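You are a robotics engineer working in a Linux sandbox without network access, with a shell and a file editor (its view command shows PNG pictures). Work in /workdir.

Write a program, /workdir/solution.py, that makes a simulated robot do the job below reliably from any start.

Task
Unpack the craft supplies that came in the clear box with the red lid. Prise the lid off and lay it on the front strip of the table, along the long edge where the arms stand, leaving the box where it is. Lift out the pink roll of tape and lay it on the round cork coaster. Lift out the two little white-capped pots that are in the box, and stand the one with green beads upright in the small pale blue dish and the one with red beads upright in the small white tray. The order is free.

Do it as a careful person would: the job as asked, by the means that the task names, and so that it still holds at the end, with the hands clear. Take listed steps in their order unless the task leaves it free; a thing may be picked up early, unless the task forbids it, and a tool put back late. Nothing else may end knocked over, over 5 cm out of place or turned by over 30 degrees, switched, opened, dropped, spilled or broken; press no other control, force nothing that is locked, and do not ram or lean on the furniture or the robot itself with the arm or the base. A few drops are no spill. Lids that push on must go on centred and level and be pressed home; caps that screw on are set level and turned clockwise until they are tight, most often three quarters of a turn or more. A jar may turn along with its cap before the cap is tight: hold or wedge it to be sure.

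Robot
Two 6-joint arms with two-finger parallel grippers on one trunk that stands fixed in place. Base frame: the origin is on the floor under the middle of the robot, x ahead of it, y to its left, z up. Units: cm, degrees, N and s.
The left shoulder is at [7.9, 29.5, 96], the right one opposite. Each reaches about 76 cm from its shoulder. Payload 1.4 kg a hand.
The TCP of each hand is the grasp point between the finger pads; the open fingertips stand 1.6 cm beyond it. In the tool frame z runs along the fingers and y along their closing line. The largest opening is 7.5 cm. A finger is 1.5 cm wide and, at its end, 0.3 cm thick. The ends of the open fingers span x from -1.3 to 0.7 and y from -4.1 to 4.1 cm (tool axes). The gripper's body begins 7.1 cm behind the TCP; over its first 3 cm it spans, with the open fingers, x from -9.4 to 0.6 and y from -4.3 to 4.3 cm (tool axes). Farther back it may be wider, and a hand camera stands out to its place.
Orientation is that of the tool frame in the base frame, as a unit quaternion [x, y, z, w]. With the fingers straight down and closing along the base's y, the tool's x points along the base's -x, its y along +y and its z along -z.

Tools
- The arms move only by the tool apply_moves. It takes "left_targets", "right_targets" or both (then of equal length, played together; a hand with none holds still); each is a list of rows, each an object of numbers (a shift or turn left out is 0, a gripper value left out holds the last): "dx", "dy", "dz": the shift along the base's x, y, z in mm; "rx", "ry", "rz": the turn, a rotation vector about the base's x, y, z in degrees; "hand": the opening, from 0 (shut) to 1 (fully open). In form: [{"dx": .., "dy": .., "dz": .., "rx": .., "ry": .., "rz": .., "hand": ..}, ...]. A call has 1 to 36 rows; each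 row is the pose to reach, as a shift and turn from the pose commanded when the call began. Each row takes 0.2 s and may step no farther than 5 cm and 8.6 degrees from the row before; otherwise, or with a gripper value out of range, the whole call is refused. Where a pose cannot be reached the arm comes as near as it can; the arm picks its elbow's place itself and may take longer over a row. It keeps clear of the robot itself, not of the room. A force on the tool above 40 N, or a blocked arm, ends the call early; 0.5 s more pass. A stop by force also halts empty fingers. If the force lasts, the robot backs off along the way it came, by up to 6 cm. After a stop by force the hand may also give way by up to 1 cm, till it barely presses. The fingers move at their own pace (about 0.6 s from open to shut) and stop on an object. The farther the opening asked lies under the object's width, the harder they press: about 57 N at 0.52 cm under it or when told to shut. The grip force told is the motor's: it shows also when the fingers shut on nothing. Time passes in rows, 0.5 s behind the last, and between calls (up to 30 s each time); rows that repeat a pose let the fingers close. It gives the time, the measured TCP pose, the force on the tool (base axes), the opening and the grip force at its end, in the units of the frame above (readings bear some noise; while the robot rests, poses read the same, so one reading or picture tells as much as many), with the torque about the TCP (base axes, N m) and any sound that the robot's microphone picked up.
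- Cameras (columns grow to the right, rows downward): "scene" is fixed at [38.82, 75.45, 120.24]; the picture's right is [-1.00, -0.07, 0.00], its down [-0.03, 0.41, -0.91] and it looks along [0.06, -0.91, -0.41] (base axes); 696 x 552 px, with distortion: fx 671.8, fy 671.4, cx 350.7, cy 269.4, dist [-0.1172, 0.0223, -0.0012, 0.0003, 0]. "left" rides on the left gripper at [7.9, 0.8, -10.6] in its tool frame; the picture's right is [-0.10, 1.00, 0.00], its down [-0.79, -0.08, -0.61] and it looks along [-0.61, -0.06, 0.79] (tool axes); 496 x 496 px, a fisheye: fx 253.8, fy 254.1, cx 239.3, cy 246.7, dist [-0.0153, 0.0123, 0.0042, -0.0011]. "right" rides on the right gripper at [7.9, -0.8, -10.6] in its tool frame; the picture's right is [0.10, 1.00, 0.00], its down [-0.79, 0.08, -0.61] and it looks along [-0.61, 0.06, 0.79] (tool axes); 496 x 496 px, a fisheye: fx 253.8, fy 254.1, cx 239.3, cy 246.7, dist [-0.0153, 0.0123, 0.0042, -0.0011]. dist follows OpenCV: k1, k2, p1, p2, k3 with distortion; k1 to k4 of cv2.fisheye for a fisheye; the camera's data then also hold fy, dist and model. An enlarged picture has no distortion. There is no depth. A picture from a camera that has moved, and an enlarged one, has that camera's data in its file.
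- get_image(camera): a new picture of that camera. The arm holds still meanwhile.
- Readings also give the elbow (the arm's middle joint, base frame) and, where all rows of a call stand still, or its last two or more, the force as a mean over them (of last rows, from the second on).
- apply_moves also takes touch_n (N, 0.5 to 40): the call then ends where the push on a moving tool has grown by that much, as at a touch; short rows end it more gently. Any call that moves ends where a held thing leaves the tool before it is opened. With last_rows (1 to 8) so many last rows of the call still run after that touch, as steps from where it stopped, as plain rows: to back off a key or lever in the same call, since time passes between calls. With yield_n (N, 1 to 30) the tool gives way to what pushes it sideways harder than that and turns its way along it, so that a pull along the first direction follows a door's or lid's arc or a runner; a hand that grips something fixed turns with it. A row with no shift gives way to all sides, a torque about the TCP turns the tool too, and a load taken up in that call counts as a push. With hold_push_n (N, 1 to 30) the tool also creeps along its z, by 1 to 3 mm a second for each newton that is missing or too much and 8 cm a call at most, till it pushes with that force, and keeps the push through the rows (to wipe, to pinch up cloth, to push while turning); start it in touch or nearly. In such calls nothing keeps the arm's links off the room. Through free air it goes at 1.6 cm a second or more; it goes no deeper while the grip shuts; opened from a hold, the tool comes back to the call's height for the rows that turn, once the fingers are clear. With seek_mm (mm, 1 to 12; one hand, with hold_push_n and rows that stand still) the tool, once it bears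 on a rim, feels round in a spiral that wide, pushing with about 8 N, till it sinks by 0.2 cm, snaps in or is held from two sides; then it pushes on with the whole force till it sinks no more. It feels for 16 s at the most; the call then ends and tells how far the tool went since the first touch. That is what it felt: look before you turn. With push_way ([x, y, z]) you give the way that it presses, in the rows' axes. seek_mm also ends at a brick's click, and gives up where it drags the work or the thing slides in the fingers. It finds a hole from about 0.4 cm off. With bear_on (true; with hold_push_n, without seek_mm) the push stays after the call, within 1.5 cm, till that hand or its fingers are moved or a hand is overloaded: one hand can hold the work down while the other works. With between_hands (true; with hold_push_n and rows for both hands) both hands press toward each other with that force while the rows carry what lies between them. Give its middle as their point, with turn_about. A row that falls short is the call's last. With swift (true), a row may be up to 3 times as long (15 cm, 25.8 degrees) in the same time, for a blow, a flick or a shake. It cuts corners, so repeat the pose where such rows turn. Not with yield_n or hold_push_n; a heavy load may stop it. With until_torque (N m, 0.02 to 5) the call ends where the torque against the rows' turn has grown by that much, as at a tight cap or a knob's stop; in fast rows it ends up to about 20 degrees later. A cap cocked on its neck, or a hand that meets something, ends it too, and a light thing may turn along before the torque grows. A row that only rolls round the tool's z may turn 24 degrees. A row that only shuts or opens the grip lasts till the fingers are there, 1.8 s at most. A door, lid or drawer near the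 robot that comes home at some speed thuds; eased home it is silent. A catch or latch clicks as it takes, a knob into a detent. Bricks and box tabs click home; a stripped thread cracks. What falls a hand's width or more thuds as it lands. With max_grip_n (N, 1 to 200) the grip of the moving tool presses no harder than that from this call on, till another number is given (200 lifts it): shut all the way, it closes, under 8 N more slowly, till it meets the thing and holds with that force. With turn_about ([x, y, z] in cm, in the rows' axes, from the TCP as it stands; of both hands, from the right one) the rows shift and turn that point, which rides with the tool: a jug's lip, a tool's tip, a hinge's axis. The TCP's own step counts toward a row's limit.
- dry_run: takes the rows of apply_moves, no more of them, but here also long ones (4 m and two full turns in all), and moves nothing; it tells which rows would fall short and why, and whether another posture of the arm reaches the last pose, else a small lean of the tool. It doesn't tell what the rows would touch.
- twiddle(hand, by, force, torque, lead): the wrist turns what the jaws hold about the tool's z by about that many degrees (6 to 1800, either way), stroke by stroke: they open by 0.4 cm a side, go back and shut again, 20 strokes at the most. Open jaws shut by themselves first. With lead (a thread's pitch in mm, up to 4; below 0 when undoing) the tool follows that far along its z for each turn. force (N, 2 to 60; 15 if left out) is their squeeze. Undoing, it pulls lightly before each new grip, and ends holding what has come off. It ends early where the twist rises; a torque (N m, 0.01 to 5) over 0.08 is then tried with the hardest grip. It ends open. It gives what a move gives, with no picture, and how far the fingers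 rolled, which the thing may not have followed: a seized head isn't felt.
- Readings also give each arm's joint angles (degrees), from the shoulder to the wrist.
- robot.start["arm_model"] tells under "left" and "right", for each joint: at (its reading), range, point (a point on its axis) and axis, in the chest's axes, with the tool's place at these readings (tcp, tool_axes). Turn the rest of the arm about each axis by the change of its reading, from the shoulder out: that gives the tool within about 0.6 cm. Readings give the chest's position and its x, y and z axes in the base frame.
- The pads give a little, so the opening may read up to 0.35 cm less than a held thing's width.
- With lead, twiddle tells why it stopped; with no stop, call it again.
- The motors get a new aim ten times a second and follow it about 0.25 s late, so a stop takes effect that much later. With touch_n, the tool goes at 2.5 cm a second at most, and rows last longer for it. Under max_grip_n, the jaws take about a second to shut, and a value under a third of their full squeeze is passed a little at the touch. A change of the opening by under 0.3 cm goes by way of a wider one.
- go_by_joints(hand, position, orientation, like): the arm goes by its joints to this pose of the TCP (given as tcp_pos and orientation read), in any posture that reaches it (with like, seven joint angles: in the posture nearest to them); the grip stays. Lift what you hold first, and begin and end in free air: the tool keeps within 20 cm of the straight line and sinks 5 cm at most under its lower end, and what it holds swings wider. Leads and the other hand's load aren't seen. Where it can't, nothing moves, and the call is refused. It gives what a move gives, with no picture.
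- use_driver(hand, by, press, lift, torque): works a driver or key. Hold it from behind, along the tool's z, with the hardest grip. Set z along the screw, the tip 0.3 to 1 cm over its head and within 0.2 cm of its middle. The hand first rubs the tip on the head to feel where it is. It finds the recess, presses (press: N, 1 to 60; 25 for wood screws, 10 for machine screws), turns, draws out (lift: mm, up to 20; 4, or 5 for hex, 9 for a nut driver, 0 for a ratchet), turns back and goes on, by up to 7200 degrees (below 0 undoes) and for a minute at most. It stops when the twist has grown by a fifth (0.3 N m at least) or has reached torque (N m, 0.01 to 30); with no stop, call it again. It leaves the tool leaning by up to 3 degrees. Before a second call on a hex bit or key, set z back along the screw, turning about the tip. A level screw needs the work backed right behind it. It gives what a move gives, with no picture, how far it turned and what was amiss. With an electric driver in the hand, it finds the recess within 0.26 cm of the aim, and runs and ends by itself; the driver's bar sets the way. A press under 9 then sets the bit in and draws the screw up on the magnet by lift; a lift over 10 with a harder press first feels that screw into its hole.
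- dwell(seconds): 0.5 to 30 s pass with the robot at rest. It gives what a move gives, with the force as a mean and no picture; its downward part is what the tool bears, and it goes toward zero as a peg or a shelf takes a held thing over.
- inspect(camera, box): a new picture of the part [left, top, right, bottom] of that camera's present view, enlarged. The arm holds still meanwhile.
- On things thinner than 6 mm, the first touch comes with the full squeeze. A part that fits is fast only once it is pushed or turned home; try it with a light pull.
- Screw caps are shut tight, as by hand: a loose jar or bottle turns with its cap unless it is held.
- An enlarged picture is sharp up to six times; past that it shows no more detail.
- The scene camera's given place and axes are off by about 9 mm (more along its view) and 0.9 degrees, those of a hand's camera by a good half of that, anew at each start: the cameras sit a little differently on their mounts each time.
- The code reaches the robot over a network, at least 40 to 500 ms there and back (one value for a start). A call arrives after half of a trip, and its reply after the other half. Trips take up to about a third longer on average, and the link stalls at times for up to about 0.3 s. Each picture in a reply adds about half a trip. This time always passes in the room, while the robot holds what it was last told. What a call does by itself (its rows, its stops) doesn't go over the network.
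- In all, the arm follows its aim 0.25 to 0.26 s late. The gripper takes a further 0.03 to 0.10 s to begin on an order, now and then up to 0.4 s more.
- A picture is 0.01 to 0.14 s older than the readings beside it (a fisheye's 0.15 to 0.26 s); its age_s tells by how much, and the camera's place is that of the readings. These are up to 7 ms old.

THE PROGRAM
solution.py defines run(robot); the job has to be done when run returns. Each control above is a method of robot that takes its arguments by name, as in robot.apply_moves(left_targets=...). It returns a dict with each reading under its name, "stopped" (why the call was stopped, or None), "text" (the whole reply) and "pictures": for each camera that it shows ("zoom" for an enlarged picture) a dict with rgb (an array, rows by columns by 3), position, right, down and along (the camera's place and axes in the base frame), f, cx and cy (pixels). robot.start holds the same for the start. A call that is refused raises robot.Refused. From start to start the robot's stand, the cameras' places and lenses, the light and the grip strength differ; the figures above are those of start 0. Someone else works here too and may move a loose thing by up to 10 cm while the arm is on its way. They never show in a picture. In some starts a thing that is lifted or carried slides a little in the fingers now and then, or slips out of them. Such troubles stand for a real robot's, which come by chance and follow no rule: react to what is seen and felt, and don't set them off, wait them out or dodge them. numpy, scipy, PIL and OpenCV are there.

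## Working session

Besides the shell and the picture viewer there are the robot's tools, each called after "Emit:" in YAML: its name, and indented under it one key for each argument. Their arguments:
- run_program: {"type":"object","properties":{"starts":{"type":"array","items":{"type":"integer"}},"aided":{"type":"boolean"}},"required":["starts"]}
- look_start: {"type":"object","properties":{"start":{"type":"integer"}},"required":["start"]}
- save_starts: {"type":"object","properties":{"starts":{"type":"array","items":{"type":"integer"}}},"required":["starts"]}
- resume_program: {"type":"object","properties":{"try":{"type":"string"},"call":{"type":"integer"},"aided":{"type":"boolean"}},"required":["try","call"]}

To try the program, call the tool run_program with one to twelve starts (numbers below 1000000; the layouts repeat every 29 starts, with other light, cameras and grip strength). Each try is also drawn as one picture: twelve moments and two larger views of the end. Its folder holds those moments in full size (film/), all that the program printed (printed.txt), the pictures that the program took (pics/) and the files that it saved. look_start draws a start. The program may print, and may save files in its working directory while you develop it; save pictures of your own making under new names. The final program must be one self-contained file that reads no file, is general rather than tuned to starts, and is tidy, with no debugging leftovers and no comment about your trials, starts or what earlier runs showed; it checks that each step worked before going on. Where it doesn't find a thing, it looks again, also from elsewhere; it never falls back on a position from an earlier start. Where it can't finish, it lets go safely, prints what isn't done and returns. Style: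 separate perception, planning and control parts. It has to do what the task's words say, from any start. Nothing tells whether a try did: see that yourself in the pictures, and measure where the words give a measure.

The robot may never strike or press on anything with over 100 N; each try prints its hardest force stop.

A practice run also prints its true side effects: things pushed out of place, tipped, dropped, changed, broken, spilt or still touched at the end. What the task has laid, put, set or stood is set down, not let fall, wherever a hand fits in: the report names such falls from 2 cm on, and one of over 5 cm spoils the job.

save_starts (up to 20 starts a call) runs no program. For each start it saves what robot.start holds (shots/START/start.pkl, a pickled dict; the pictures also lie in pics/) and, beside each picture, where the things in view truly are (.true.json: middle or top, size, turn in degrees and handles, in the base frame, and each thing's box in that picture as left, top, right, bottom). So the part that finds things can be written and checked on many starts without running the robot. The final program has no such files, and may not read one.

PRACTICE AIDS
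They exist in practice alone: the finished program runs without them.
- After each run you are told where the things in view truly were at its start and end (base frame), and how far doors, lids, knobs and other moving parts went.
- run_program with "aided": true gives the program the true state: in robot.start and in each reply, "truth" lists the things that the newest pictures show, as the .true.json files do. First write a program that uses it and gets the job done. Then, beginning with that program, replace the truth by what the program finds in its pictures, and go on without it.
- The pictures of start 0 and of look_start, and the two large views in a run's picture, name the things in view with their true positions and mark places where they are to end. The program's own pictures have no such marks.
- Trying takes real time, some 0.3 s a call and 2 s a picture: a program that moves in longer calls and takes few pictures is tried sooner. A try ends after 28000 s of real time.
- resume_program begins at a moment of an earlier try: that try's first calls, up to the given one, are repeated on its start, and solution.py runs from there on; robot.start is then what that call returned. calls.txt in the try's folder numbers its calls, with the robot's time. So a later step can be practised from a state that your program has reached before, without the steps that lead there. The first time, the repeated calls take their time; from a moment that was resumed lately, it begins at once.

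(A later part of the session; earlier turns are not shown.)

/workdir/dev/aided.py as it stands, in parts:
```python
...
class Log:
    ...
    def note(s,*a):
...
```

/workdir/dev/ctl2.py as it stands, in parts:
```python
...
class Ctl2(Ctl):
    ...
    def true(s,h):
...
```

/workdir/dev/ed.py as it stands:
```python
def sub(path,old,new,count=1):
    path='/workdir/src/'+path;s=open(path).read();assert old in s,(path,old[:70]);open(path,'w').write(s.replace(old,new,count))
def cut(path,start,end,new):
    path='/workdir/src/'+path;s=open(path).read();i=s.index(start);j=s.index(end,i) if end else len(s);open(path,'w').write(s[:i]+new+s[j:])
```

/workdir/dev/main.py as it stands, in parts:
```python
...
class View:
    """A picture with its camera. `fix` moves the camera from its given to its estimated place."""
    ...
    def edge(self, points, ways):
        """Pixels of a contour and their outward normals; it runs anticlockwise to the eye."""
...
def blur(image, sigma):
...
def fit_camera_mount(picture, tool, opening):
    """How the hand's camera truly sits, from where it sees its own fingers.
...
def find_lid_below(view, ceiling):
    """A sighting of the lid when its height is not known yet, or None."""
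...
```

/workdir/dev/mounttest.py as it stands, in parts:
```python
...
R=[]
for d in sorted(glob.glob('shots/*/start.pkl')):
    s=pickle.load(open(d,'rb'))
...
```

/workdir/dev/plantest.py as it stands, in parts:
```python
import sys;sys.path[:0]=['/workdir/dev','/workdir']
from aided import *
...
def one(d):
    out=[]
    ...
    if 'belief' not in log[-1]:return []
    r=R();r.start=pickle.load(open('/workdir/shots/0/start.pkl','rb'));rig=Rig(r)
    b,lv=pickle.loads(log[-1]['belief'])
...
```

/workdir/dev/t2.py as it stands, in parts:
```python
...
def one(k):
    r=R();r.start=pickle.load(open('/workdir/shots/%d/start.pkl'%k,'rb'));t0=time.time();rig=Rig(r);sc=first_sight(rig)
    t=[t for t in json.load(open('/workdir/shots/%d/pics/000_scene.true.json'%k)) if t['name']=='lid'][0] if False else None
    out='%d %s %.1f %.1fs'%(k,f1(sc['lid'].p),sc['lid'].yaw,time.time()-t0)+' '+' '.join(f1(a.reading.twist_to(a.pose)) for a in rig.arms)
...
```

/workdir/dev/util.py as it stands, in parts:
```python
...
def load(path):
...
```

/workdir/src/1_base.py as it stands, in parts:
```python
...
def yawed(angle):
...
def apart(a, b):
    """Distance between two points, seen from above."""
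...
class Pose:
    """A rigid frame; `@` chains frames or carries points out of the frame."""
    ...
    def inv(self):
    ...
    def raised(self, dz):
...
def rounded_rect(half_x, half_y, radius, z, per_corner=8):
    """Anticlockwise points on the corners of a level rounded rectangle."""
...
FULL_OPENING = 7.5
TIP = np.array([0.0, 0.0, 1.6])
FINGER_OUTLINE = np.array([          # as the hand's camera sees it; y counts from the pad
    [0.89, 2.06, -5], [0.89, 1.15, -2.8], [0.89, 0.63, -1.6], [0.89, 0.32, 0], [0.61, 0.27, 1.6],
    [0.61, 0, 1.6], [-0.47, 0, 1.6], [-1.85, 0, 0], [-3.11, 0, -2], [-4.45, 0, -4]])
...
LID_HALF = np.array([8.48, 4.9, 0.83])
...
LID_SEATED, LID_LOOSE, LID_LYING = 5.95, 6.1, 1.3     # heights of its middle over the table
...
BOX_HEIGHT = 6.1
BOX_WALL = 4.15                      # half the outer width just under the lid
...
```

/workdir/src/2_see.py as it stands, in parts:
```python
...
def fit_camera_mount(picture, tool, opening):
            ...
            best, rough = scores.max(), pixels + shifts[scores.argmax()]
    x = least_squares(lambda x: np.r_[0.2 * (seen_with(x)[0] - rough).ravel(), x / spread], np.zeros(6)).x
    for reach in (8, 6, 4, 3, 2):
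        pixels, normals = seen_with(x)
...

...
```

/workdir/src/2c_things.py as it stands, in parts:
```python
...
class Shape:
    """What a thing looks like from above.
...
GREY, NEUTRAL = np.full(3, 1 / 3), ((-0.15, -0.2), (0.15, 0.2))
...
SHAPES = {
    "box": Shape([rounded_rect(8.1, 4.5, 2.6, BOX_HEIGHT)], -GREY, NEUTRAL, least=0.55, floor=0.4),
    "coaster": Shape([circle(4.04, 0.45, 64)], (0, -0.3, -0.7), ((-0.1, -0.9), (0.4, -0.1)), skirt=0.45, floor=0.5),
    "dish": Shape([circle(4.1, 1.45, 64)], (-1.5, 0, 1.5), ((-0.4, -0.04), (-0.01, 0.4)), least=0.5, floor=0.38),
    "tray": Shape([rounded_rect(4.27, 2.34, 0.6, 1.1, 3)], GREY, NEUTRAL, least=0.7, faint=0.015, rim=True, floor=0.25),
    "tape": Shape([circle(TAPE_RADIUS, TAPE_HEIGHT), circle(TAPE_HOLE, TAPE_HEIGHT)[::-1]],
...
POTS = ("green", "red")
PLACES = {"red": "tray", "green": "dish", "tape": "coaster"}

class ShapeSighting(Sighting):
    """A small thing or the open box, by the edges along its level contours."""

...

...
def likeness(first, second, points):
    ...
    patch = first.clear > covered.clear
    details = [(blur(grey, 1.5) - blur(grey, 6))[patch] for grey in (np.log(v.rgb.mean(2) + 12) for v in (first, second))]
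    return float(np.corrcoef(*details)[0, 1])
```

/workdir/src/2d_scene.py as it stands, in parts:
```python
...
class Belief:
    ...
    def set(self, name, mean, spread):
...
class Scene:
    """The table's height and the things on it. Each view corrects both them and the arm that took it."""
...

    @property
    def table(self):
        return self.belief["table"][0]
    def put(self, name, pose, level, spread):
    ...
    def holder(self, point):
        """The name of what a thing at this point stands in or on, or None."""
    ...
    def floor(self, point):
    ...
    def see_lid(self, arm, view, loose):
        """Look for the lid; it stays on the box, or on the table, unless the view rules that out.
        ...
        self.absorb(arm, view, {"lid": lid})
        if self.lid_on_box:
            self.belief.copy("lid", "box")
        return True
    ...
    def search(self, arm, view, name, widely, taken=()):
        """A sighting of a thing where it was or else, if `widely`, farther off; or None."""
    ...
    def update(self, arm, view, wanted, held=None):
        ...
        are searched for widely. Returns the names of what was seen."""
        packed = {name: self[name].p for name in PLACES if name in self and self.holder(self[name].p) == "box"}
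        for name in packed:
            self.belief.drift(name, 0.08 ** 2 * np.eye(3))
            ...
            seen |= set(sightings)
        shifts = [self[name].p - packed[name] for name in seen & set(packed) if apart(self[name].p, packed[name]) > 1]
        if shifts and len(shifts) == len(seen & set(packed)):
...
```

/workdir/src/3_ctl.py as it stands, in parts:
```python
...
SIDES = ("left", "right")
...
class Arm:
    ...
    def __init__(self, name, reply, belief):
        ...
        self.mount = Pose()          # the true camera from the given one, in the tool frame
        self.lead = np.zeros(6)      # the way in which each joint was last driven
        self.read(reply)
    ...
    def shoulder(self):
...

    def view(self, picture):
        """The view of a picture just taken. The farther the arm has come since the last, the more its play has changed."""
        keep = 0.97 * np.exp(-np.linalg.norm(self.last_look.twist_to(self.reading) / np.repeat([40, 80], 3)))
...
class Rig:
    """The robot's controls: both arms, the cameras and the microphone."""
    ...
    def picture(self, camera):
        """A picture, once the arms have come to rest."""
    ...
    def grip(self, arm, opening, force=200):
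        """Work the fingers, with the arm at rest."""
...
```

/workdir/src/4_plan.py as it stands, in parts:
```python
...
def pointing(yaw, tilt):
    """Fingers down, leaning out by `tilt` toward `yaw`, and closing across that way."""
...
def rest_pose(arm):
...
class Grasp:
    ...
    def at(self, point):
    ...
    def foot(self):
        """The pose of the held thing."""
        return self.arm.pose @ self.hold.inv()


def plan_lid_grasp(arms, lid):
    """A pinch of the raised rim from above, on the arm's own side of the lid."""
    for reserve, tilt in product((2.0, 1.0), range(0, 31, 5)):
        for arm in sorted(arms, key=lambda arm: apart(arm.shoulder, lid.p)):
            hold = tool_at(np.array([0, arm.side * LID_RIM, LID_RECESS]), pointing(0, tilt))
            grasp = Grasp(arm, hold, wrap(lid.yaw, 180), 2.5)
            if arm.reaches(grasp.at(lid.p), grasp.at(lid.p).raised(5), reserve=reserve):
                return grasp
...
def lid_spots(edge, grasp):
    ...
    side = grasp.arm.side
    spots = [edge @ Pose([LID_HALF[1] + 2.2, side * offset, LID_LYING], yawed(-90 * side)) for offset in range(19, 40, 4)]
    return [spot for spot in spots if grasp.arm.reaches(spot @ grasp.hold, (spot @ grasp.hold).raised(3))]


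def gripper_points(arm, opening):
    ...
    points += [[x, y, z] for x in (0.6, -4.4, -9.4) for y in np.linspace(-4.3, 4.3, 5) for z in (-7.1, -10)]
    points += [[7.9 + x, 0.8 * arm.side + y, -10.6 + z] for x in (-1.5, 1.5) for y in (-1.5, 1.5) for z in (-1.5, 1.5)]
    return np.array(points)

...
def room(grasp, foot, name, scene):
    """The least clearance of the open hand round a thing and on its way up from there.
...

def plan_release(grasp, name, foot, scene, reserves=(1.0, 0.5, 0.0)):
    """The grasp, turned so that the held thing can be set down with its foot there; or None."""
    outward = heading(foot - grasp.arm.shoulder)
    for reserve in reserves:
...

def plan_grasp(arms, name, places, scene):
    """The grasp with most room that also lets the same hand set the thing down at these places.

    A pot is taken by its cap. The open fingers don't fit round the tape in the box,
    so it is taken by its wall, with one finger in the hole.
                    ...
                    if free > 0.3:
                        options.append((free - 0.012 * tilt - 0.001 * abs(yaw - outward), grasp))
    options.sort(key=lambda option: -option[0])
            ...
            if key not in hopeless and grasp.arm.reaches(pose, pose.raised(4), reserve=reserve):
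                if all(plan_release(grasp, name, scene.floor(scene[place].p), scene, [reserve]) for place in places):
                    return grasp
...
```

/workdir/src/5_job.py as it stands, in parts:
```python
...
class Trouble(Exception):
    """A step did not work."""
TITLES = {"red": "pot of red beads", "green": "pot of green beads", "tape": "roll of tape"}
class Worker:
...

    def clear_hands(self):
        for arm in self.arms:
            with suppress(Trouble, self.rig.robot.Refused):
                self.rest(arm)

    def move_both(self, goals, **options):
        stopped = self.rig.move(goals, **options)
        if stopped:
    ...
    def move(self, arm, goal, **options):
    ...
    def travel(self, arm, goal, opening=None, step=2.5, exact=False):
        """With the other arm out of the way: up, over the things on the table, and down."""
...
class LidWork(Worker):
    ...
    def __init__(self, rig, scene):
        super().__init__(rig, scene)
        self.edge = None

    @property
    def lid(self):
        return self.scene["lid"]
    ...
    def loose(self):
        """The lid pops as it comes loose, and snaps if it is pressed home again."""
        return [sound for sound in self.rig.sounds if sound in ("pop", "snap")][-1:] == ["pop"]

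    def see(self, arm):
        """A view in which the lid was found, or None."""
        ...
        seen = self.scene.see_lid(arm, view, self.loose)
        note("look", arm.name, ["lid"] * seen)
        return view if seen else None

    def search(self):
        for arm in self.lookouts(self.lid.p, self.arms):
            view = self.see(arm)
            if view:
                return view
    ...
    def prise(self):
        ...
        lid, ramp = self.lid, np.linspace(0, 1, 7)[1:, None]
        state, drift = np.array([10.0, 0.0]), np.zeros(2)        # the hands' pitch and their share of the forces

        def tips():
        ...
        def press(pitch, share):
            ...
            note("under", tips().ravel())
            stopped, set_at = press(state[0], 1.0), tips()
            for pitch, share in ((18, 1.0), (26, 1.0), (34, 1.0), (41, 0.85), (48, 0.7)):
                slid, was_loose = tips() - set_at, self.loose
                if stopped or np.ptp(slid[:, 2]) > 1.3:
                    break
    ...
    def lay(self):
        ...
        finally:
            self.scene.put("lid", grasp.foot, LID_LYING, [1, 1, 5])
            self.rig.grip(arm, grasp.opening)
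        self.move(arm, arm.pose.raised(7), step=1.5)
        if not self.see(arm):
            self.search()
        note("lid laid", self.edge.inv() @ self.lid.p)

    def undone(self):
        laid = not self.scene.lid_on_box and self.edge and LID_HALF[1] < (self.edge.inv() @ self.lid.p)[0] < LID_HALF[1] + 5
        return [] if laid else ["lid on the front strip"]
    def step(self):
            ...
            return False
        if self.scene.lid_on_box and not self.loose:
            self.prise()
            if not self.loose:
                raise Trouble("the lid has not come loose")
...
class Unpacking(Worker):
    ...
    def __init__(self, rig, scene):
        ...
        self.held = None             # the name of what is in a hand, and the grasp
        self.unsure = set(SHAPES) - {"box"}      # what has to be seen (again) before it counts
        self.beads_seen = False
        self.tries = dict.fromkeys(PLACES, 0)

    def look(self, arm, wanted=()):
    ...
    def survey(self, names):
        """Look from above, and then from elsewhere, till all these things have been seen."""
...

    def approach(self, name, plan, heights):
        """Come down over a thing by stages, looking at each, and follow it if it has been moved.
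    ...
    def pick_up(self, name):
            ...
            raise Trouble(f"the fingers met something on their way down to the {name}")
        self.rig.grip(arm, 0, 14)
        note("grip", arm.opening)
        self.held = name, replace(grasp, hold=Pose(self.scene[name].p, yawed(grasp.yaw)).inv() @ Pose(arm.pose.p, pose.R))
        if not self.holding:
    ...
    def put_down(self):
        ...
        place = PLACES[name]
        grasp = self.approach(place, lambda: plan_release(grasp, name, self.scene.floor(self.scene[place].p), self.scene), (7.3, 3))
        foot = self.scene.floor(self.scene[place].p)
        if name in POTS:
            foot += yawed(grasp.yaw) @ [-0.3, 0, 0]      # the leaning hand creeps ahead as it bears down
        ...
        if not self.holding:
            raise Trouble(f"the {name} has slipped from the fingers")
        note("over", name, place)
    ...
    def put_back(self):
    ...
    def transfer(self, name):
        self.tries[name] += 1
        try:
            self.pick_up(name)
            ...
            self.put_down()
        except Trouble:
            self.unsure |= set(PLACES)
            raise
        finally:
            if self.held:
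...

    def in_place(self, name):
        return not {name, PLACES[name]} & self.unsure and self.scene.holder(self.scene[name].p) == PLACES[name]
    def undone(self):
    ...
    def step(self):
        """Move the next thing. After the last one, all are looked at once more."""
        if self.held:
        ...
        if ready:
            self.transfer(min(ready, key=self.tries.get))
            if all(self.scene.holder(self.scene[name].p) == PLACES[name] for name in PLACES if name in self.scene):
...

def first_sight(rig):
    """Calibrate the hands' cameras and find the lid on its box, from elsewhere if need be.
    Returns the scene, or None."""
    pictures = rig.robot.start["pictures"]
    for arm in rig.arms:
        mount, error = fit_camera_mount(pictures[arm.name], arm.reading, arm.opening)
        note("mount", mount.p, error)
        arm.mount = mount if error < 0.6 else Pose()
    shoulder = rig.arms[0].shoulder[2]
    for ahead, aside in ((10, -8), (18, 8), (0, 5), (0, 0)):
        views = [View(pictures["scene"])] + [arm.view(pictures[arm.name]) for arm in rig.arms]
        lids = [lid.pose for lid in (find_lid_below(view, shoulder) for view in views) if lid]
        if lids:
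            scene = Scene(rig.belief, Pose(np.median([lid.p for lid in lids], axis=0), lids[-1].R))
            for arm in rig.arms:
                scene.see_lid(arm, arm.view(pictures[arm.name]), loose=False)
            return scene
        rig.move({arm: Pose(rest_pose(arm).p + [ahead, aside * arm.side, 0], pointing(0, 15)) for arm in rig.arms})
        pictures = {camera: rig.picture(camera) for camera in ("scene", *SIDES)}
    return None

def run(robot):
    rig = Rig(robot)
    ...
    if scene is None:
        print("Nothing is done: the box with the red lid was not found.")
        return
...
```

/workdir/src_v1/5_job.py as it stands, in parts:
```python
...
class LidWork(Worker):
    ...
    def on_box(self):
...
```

```bash
cd /workdir && python - <<'E'
import sys;sys.path.insert(0,'dev')
from ed import *
cut('2d_scene.py','''        shifts = [self[name].p - packed''',None,'''        shifts = [self["box"].inv() @ self[name].p - packed[name] for name in seen & set(packed)]
        if shifts and np.linalg.norm(shifts, axis=1).min() > 0.8:        # the box has moved, with all that is in it
            shift = self["box"].R @ np.mean(shifts, axis=0)
            for name in {"box", *packed} - seen:
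                self.put(name, Pose(self[name].p + shift, self[name].R), self.levels[name], [0.7, 0.7, 5])
        return seen
''')
sub('2d_scene.py','''        packed = {name: self[name].p for name in PLACES if name in self and self.holder(self[name].p) == "box"}
''','''        packed = {name: self["box"].inv() @ self[name].p for name in set(PLACES) - {held}
                  if name in self and self.holder(self[name].p) == "box"}
''')
sub('2d_scene.py','''        if self.lid_on_box:
            self.belief.copy''','''        if lid.level == on_box[0]:
            self.belief.copy''')
sub('2c_things.py','''    "box": Shape([rounded_rect(8.1, 4.5, 2.6, BOX_HEIGHT)], -GREY, NEUTRAL, least=0.55, floor=0.4),''','''    "box": Shape([rounded_rect(8.1, 4.5, 2.6, BOX_HEIGHT)], GREY, NEUTRAL, floor=0.4),''')
sub('2c_things.py','''PLACES = {''','''VISIBLE = frozenset(SHAPES) - {"box"}        # the clear box is known by its lid, and then by what is in it
PLACES = {''')
sub('2c_things.py','''    """A small thing or the open box, by''','''    """A small thing, by''')
sub('2c_things.py','''    details = [(blur(grey, 1.5) - blur(grey, 6))[patch] for grey in (np.log(v.rgb.mean(2) + 12) for v in (first, second))]
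    return float(np.corrcoef(*details)[0, 1])''','''    greys = [np.log(view.rgb.mean(2) + 12) for view in (first, second)]
    return float(np.corrcoef([(blur(grey, 1.5) - blur(grey, 6))[patch] for grey in greys])[0, 1])''')
sub('1_base.py','''TIP = np.array([0.0, 0.0, 1.6])
''','''TIP = np.array([0.0, 0.0, 1.6])
CAMERA = np.array([7.9, 0.0, -10.6])
''')
sub('3_ctl.py','''        """The view of a picture just taken. The farther the arm has come since the last, the more its play has changed."""''','''        """The view of a picture just taken. The farther the arm has come, the more its play has changed."""''')
sub('4_plan.py','''    spots = [edge @ Pose([LID_HALF[1] + 2.2, side * offset, LID_LYING], yawed(-90 * side)) for offset in range(19, 40, 4)]
''','''    spots = [edge @ Pose([LID_HALF[1] + 2.2, side * offset, LID_LYING], yawed(-90 * side))
             for offset in range(19, 40, 4)]
''')
sub('4_plan.py','''    points += [[7.9 + x, 0.8 * arm.side + y, -10.6 + z] for x in (-1.5, 1.5) for y in (-1.5, 1.5) for z in (-1.5, 1.5)]
''','''    points += [CAMERA + [0, 0.8 * arm.side, 0] + corner for corner in product((-1.5, 1.5), repeat=3)]
''')
sub('4_plan.py','''        return self.arm.pose @ self.hold.inv()
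''','''        return self.arm.pose @ self.hold.inv()

    def viewing_height(self, top):
        """How far the hand must be raised for its camera to look steeply enough on a thing this high."""
        eye = self.hold @ CAMERA
        return 0.85 * np.hypot(eye[0], eye[1]) + top - eye[2]

    def resembles(self, other):
        return self.arm is other.arm and abs(self.yaw - other.yaw) < 20 and apart(self.hold.p, other.hold.p) < 2
''')
sub('4_plan.py','def plan_grasp(arms, name, places, scene):','def plan_grasp(arms, name, places, scene, failed):')
sub('4_plan.py','''lets the same hand set the thing down at these places.
''','''lets the same hand set the thing down at these places.
    Grasps like those that have failed come last.
''')
sub('4_plan.py','''                        options.append((free - 0.012 * tilt - 0.001 * abs(yaw - outward), grasp))''','''                        cost = 0.012 * tilt + 0.001 * abs(yaw - outward) + 0.5 * sum(map(grasp.resembles, failed))
                        options.append((free - cost, grasp))''')
J='5_job.py'
sub(J,'''        self.edge = None

''','''        self.edge = None
        self.unsure = False          # whether the lid has been let go of and not been seen since

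''')
sub(J,'''        note("look", arm.name, ["lid"] * seen)
''','''        note("look", arm.name, ["lid"] * seen)
        self.unsure &= not seen
''')
sub(J,'''            self.scene.put("lid", grasp.foot, LID_LYING, [1, 1, 5])
''','''            self.scene.put("lid", grasp.foot, LID_LYING, [1, 1, 5])
            self.unsure = True
''')
sub(J,'''        if not self.see(arm):
            self.search()
        note("lid laid"''','''        self.see(arm)
        note("lid laid"''')
cut(J,'''        laid = not self.scene.lid_on_box and''','''        if self.scene.lid_on_box and not self.loose''','''        depth = (self.edge.inv() @ self.lid.p)[0] - LID_HALF[1] if self.edge else np.inf
        laid = not self.unsure and self.scene.levels["lid"] == LID_LYING and 0 < depth < 5
        return [] if laid else ["lid on the front strip"]

    def step(self):
        if self.unsure:
            self.search()
        if not self.undone():
            return False
''')
sub(J,'''            stopped, set_at = press(state[0], 1.0), tips()
''','''            stopped = press(state[0], 0.35)
            if stopped or np.abs(tips()[:, 1]).min() < BOX_WALL - 0.95:
                raise Trouble("the fingertips have not met the box's walls")
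            stopped, set_at = press(state[0], 1.0), tips()
''')
sub(J,'''                if stopped or np.ptp(slid[:, 2]) > 1.3:''','''                if stopped or np.ptp(slid[:, 2]) > 1.3 or np.abs(tips()[:, 1]).min() < BOX_WALL - 1.5:''')
sub(J,'''        self.unsure = set(SHAPES) - {"box"}      # what''','''        self.unsure = set(VISIBLE)   # what''')
sub(J,'''                self.unsure = set(SHAPES) - {"box"}''','''                self.unsure = set(VISIBLE)''')
sub(J,'''        self.tries = dict.fromkeys(PLACES, 0)
''','''        self.failures = dict.fromkeys(PLACES, 0)
        self.bad_grasps = {name: [] for name in PLACES}
''')
cut(J,'''    def approach(self''','''        self.rig.grip(arm, 0, 14)''','''    def approach(self, name, plan, lowest):
        """Come down over a thing in two stages, looking at each, and follow it if it has been moved.

        Shadow or glare may hide it from close by, as is usual with a pot's cap. Each time that a look
        from elsewhere finds it unmoved, one more of the stages may do without seeing it.
        """
        blind = int(name in POTS)
        for _ in range(5):
            grasp = plan()
            if grasp is None:
                raise Trouble(f"no way to reach the {TITLES.get(name, name)}")
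            note("plan", name, grasp.arm.name, grasp.yaw, np.degrees(np.arccos(-grasp.hold.R[2, 2])))
            arm, low = grasp.arm, max(lowest, grasp.viewing_height(SHAPES[name].top))
            for first in (True, False):
                aim, opening = self.scene.floor(self.scene[name].p), None if self.held else grasp.opening
                self.travel(arm, grasp.at(aim).raised(low + 4.2 * first), opening, exact=not first)
                if name not in self.look(arm, [name] if first else []) and blind < 1 + first:
                    self.survey([name])
                    blind += apart(self.scene[name].p, aim) < 1.0
                    break
                if apart(self.scene[name].p, aim) > (1.8 if first else 1.0):
                    break
            else:
                return grasp
        raise Trouble(f"could not settle over the {TITLES.get(name, name)}")

    def pick_up(self, name):
        low, own, bad = 3.8 if name in POTS else 7.2, [PLACES[name]], self.bad_grasps[name]
        either = [PLACES[pot] for pot in POTS] if name in POTS and not self.beads_seen else own
        grasp = self.approach(name, lambda: plan_grasp(self.arms, name, either, self.scene, bad)
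                              or plan_grasp(self.arms, name, own, self.scene, bad), low)
        arm, foot = grasp.arm, self.scene[name].p
        pose = grasp.at(foot)
        bad.append(grasp)
        self.move(arm, pose.raised(low), step=1.5, exact=True)
        for height in (0,) if name in POTS else (low / 2, 0):
            self.move(arm, pose.raised(height), step=0.8, touching=True)
            note("down", arm.pose.p - pose.p, "room", room(grasp, foot, name, self.scene))
            if arm.pose.p[2] - pose.p[2] > height + 0.9 + 0.1 * height:
                raise Trouble(f"the fingers met something on their way down to the {TITLES[name]}")
''')
cut(J,'''        self.held = name, replace(grasp''','''    @property
    def holding''','''        self.held = name, replace(grasp, hold=Pose(foot, yawed(grasp.yaw)).inv() @ Pose(arm.pose.p, pose.R))
        if not self.holding:
            raise Trouble(f"the fingers missed the {TITLES[name]}")
        bad.pop()
        self.move(arm, arm.pose.raised(self.scene.table + 7.6 - foot[2]), step=1, exact=True)

''')
sub(J,'''        grasp = self.approach(place, lambda: plan_release(grasp, name, self.scene.floor(self.scene[place].p), self.scene), (7.3, 3))
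        foot = self.scene.floor(self.scene[place].p)
''','''        grasp = self.approach(place, lambda: plan_release(grasp, name, place, self.scene), 3.1)
        foot = self.scene.floor(self.scene[place].p)
''')
sub(J,'''            raise Trouble(f"the {name} has slipped''','''            raise Trouble(f"the {TITLES[name]} has slipped''')
sub('4_plan.py','''def plan_release(grasp, name, foot, scene, reserves=(1.0, 0.5, 0.0)):
    """The grasp, turned so that the held thing can be set down with its foot there; or None."""
''','''def plan_release(grasp, name, place, scene, reserves=(1.0, 0.5, 0.0)):
    """The grasp, turned so that the held thing can be set down at that place; or None."""
    foot = scene.floor(scene[place].p)
''')
sub('4_plan.py','''plan_release(grasp, name, scene.floor(scene[place].p), scene, [reserve])''','''plan_release(grasp, name, place, scene, [reserve])''')
sub(J,'''        self.tries[name] += 1
''','')
sub(J,'''        except Trouble:
            self.unsure |= set(PLACES)
''','''        except Trouble:
            self.failures[name] += 1
            self.unsure |= set(PLACES)
''')
sub(J,'''        """Move the next thing. After the last one, all are looked at once more."""''','''        """Move the next thing; the tape waits, for it has more room once the pots are out.
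        After the last one, all are looked at once more."""''')
sub(J,'''min(ready, key=self.tries.get)''','''min(ready, key=lambda name: self.failures[name] + 1.5 * (name not in POTS))''')
sub(J,'''    def in_place(self, name):''','''    def clear_hands(self):
        if self.held:
            with suppress(Trouble, self.rig.robot.Refused):
                self.put_back()
        super().clear_hands()

    def in_place(self, name):''')
cut(J,'''def first_sight(rig):''','''def run(robot):''','''def first_sight(rig):
    """Calibrate the hands' cameras and find the lid on its box, from elsewhere if need be.
    Returns the scene, or None."""
    pictures = rig.robot.start["pictures"]
    for ahead, aside in ((10, -8), (18, 8), (0, 5), (0, 0), (8, 0)):
        if all([arm.calibrate(pictures[arm.name]) for arm in rig.arms]):
            views = [View(pictures["scene"])] + [arm.view(pictures[arm.name]) for arm in rig.arms]
            lids = [lid.pose for lid in (find_lid_below(view, rig.arms[0].shoulder[2]) for view in views) if lid]
            if lids:
                scene = Scene(rig.belief, Pose(np.median([lid.p for lid in lids], axis=0), lids[-1].R))
                for arm in rig.arms:
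                    scene.see_lid(arm, arm.view(pictures[arm.name]), loose=False)
                return scene
        rig.move({arm: Pose(rest_pose(arm).p + [ahead, aside * arm.side, 0], pointing(0, 15)) for arm in rig.arms})
        pictures = {camera: rig.picture(camera) for camera in ("scene", *SIDES)}
    return None


''')
sub('3_ctl.py','''        self.lead = np.zeros(6)      # the way''','''        self.mount_error = np.inf    # pixels
        self.lead = np.zeros(6)      # the way''')
sub('3_ctl.py','''    def view(self, picture):''','''    def calibrate(self, picture):
        """Fit the camera's mount to a picture just taken. Returns whether the best fit so far is good."""
        mount, error = fit_camera_mount(picture, self.reading, self.opening)
        note("mount", mount.p, error)
        if error < self.mount_error:
            self.mount, self.mount_error = mount, error
        return self.mount_error < 0.5

    def view(self, picture):''')
sub(J,'''"Nothing is done: the box with the red lid was not found."''','''"Nothing is done: the hands' cameras could not locate the box with the red lid."''')
E
sh dev/devsol.sh; cat > dev/firsttest.py <<'E'
import sys,glob,pickle,json;sys.path[:0]=['/workdir/dev']
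from vl import *
class Rb:
    def __init__(s,st):s.start=st
R=[]
for d in sorted(glob.glob('shots/*/start.pkl')):
    chi=[];main.note=lambda *a:chi.append(a[2]) if a[0]=='chi' else None
    s=pickle.load(open(d,'rb'));rig=Rig(Rb(s));sc=first_sight(rig)
    T=json.load(open(d.replace('start.pkl','pics/000_scene.true.json')));T=T if isinstance(T,list) else [v for v in T.values() if isinstance(v,list)][0]
    t=[x for x in T if x['name']=='lid'][0]
    e=sc['lid'].p-t['centre'];R.append(e)
    if sc.levels['lid']!=LID_SEATED or abs(e).max()>1.8 or len(chi)<2 or max(chi)>14:print(d,e,sc.levels,np.round(chi))
print(np.mean(R,0),np.std(R,0))
E
python dev/firsttest.py; cat dev/plantest.py | head -40
```

```text
shots/18/start.pkl [-0.05 -0.65 -0.13] {'lid': 5.95, 'box': 0.0} [0.]
shots/511/start.pkl [-0.58 -0.24 -0.9 ] {'lid': 5.95, 'box': 0.0} [2.]
shots/530/start.pkl [-0.31 -0.27 -0.88] {'lid': 5.95, 'box': 0.0} [1.]
[ 0.07  0.01 -0.52] [0.34 0.42 0.37]
import sys;sys.path[:0]=['/workdir/dev','/workdir']
from aided import *
import glob
main.note=lambda *a:None
class R:pass
LAY=[(46,7),(46,2),(41,-3),(36,-3)]
def one(d):
    out=[]
    log=pickle.load(open(d+'/views.pkl','rb'))
    if 'belief' not in log[-1]:return []
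    r=R();r.start=pickle.load(open('/workdir/shots/0/start.pkl','rb'));rig=Rig(r)
    b,lv=pickle.loads(log[-1]['belief'])
    for n in SIDES:
        for k in Arm.BLOCKS: rig.belief.mean[rig.belief.slots[n,k]]=b[n,k]*(k!='play')
    for bx,by in LAY:
        sc=Scene(rig.belief,Pose([bx,by,74+LID_SEATED]))
        for n,(x,y,yaw,l) in dict(tape=(-4.5,0,0,.4),green=(.2,0,0,.4),red=(4.8,0,0,.4),coaster=(12,-12,0,0),dish=(14.2,.2,0,0),tray=(16,11.5,-96,0)).items():
            sc.put(n,Pose([bx+x,by+y,0],yawed(yaw)),l,[1,1,1])
        s=''
        for n in PLACES:
            t=time.time()
            g=plan_grasp(rig.arms,n,[PLACES[n]],sc)
            if g is None:s+=' %s NONE'%n;continue
            rel=plan_release(g,n,sc.floor(sc[PLACES[n]].p),sc)
            res=max(x for x in(0,.4,1,2) if g.arm.reaches(rel.at(sc.floor(sc[PLACES[n]].p)),reserve=x))
            s+=' | %s %s t%.0f y%.0f>%.0f r%.1f room%.1f,%.1f %.0fs'%(n[0],g.arm.name[0],np.degrees(np.arccos(-g.hold.R[2,2])),g.yaw,rel.yaw,res,room(g,sc[n].p,n,sc),room(rel,sc.floor(sc[PLACES[n]].p),n,sc),time.time()-t)
            sc.put(n,sc[PLACES[n]],SHAPES[PLACES[n]].floor,[1,1,1])
        out.append('%s %s'%(d[5:],(bx,by))+s)
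    return out
if __name__=='__main__':
    from multiprocessing import Pool
    for o in Pool(2).map(one,sys.argv[1:]):print('\n'.join(o))
```

```bash
cd /workdir && python - <<'E'
import sys;sys.path.insert(0,'dev')
from ed import *
sub('5_job.py','''        return [sound for sound in self.rig.sounds if sound in ("pop", "snap")][-1:] == ["pop"]''','''        sounds = [sound for sound in self.rig.sounds if sound in ("pop", "snap")]
        return sounds[-1:] == ["pop"] or not self.scene.lid_on_box''')
sub('5_job.py','''        if self.scene.lid_on_box and not self.loose:''','''        if not self.loose:''')
sub('5_job.py','''        state, drift = np.array([10.0, 0.0]), np.zeros(2)        # the hands' pitch and their share of the forces
''','''        state = np.array([10.0, 0.0])        # the hands' pitch and their share of the forces
        drift = np.zeros(2)                  # how far each tip has slid along the box
''')
sub('2_see.py','''x / spread],
                            x, loss''','''x / spread],
                            x, loss''')
E
sed -i 's/plan_grasp(rig.arms,n,\[PLACES\[n\]\],sc)/plan_grasp(rig.arms,n,[PLACES[n]],sc,[])/; s/plan_release(g,n,sc.floor(sc\[PLACES\[n\]\].p),sc)/plan_release(g,n,PLACES[n],sc)/' dev/plantest.py; sh dev/devsol.sh; python dev/plantest.py runs/045_start130 | cut -c1-220
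```

```text
045_start130 (46, 7) | r l t30 y0>-12 r2.0 room0.9,5.8 1s | g l t35 y0>-13 r2.0 room0.9,1.5 2s | t r t25 y90>16 r2.0 room0.8,6.9 1s
045_start130 (46, 2) | r l t30 y0>-16 r1.0 room0.9,5.9 1s | g r t35 y75>31 r1.0 room0.9,1.7 2s | t r t20 y105>21 r2.0 room1.2,7.2 1s
045_start130 (41, -3) | r l t25 y0>-23 r2.0 room1.0,6.3 1s | g r t20 y60>19 r1.0 room1.0,3.0 1s | t r t15 y90>18 r2.0 room1.5,6.8 1s
045_start130 (36, -3) | r l t15 y-15>-15 r2.0 room0.8,6.6 0s | g r t15 y45>22 r2.0 room0.8,3.2 0s | t r t15 y90>20 r2.0 room1.5,6.6 1s
```

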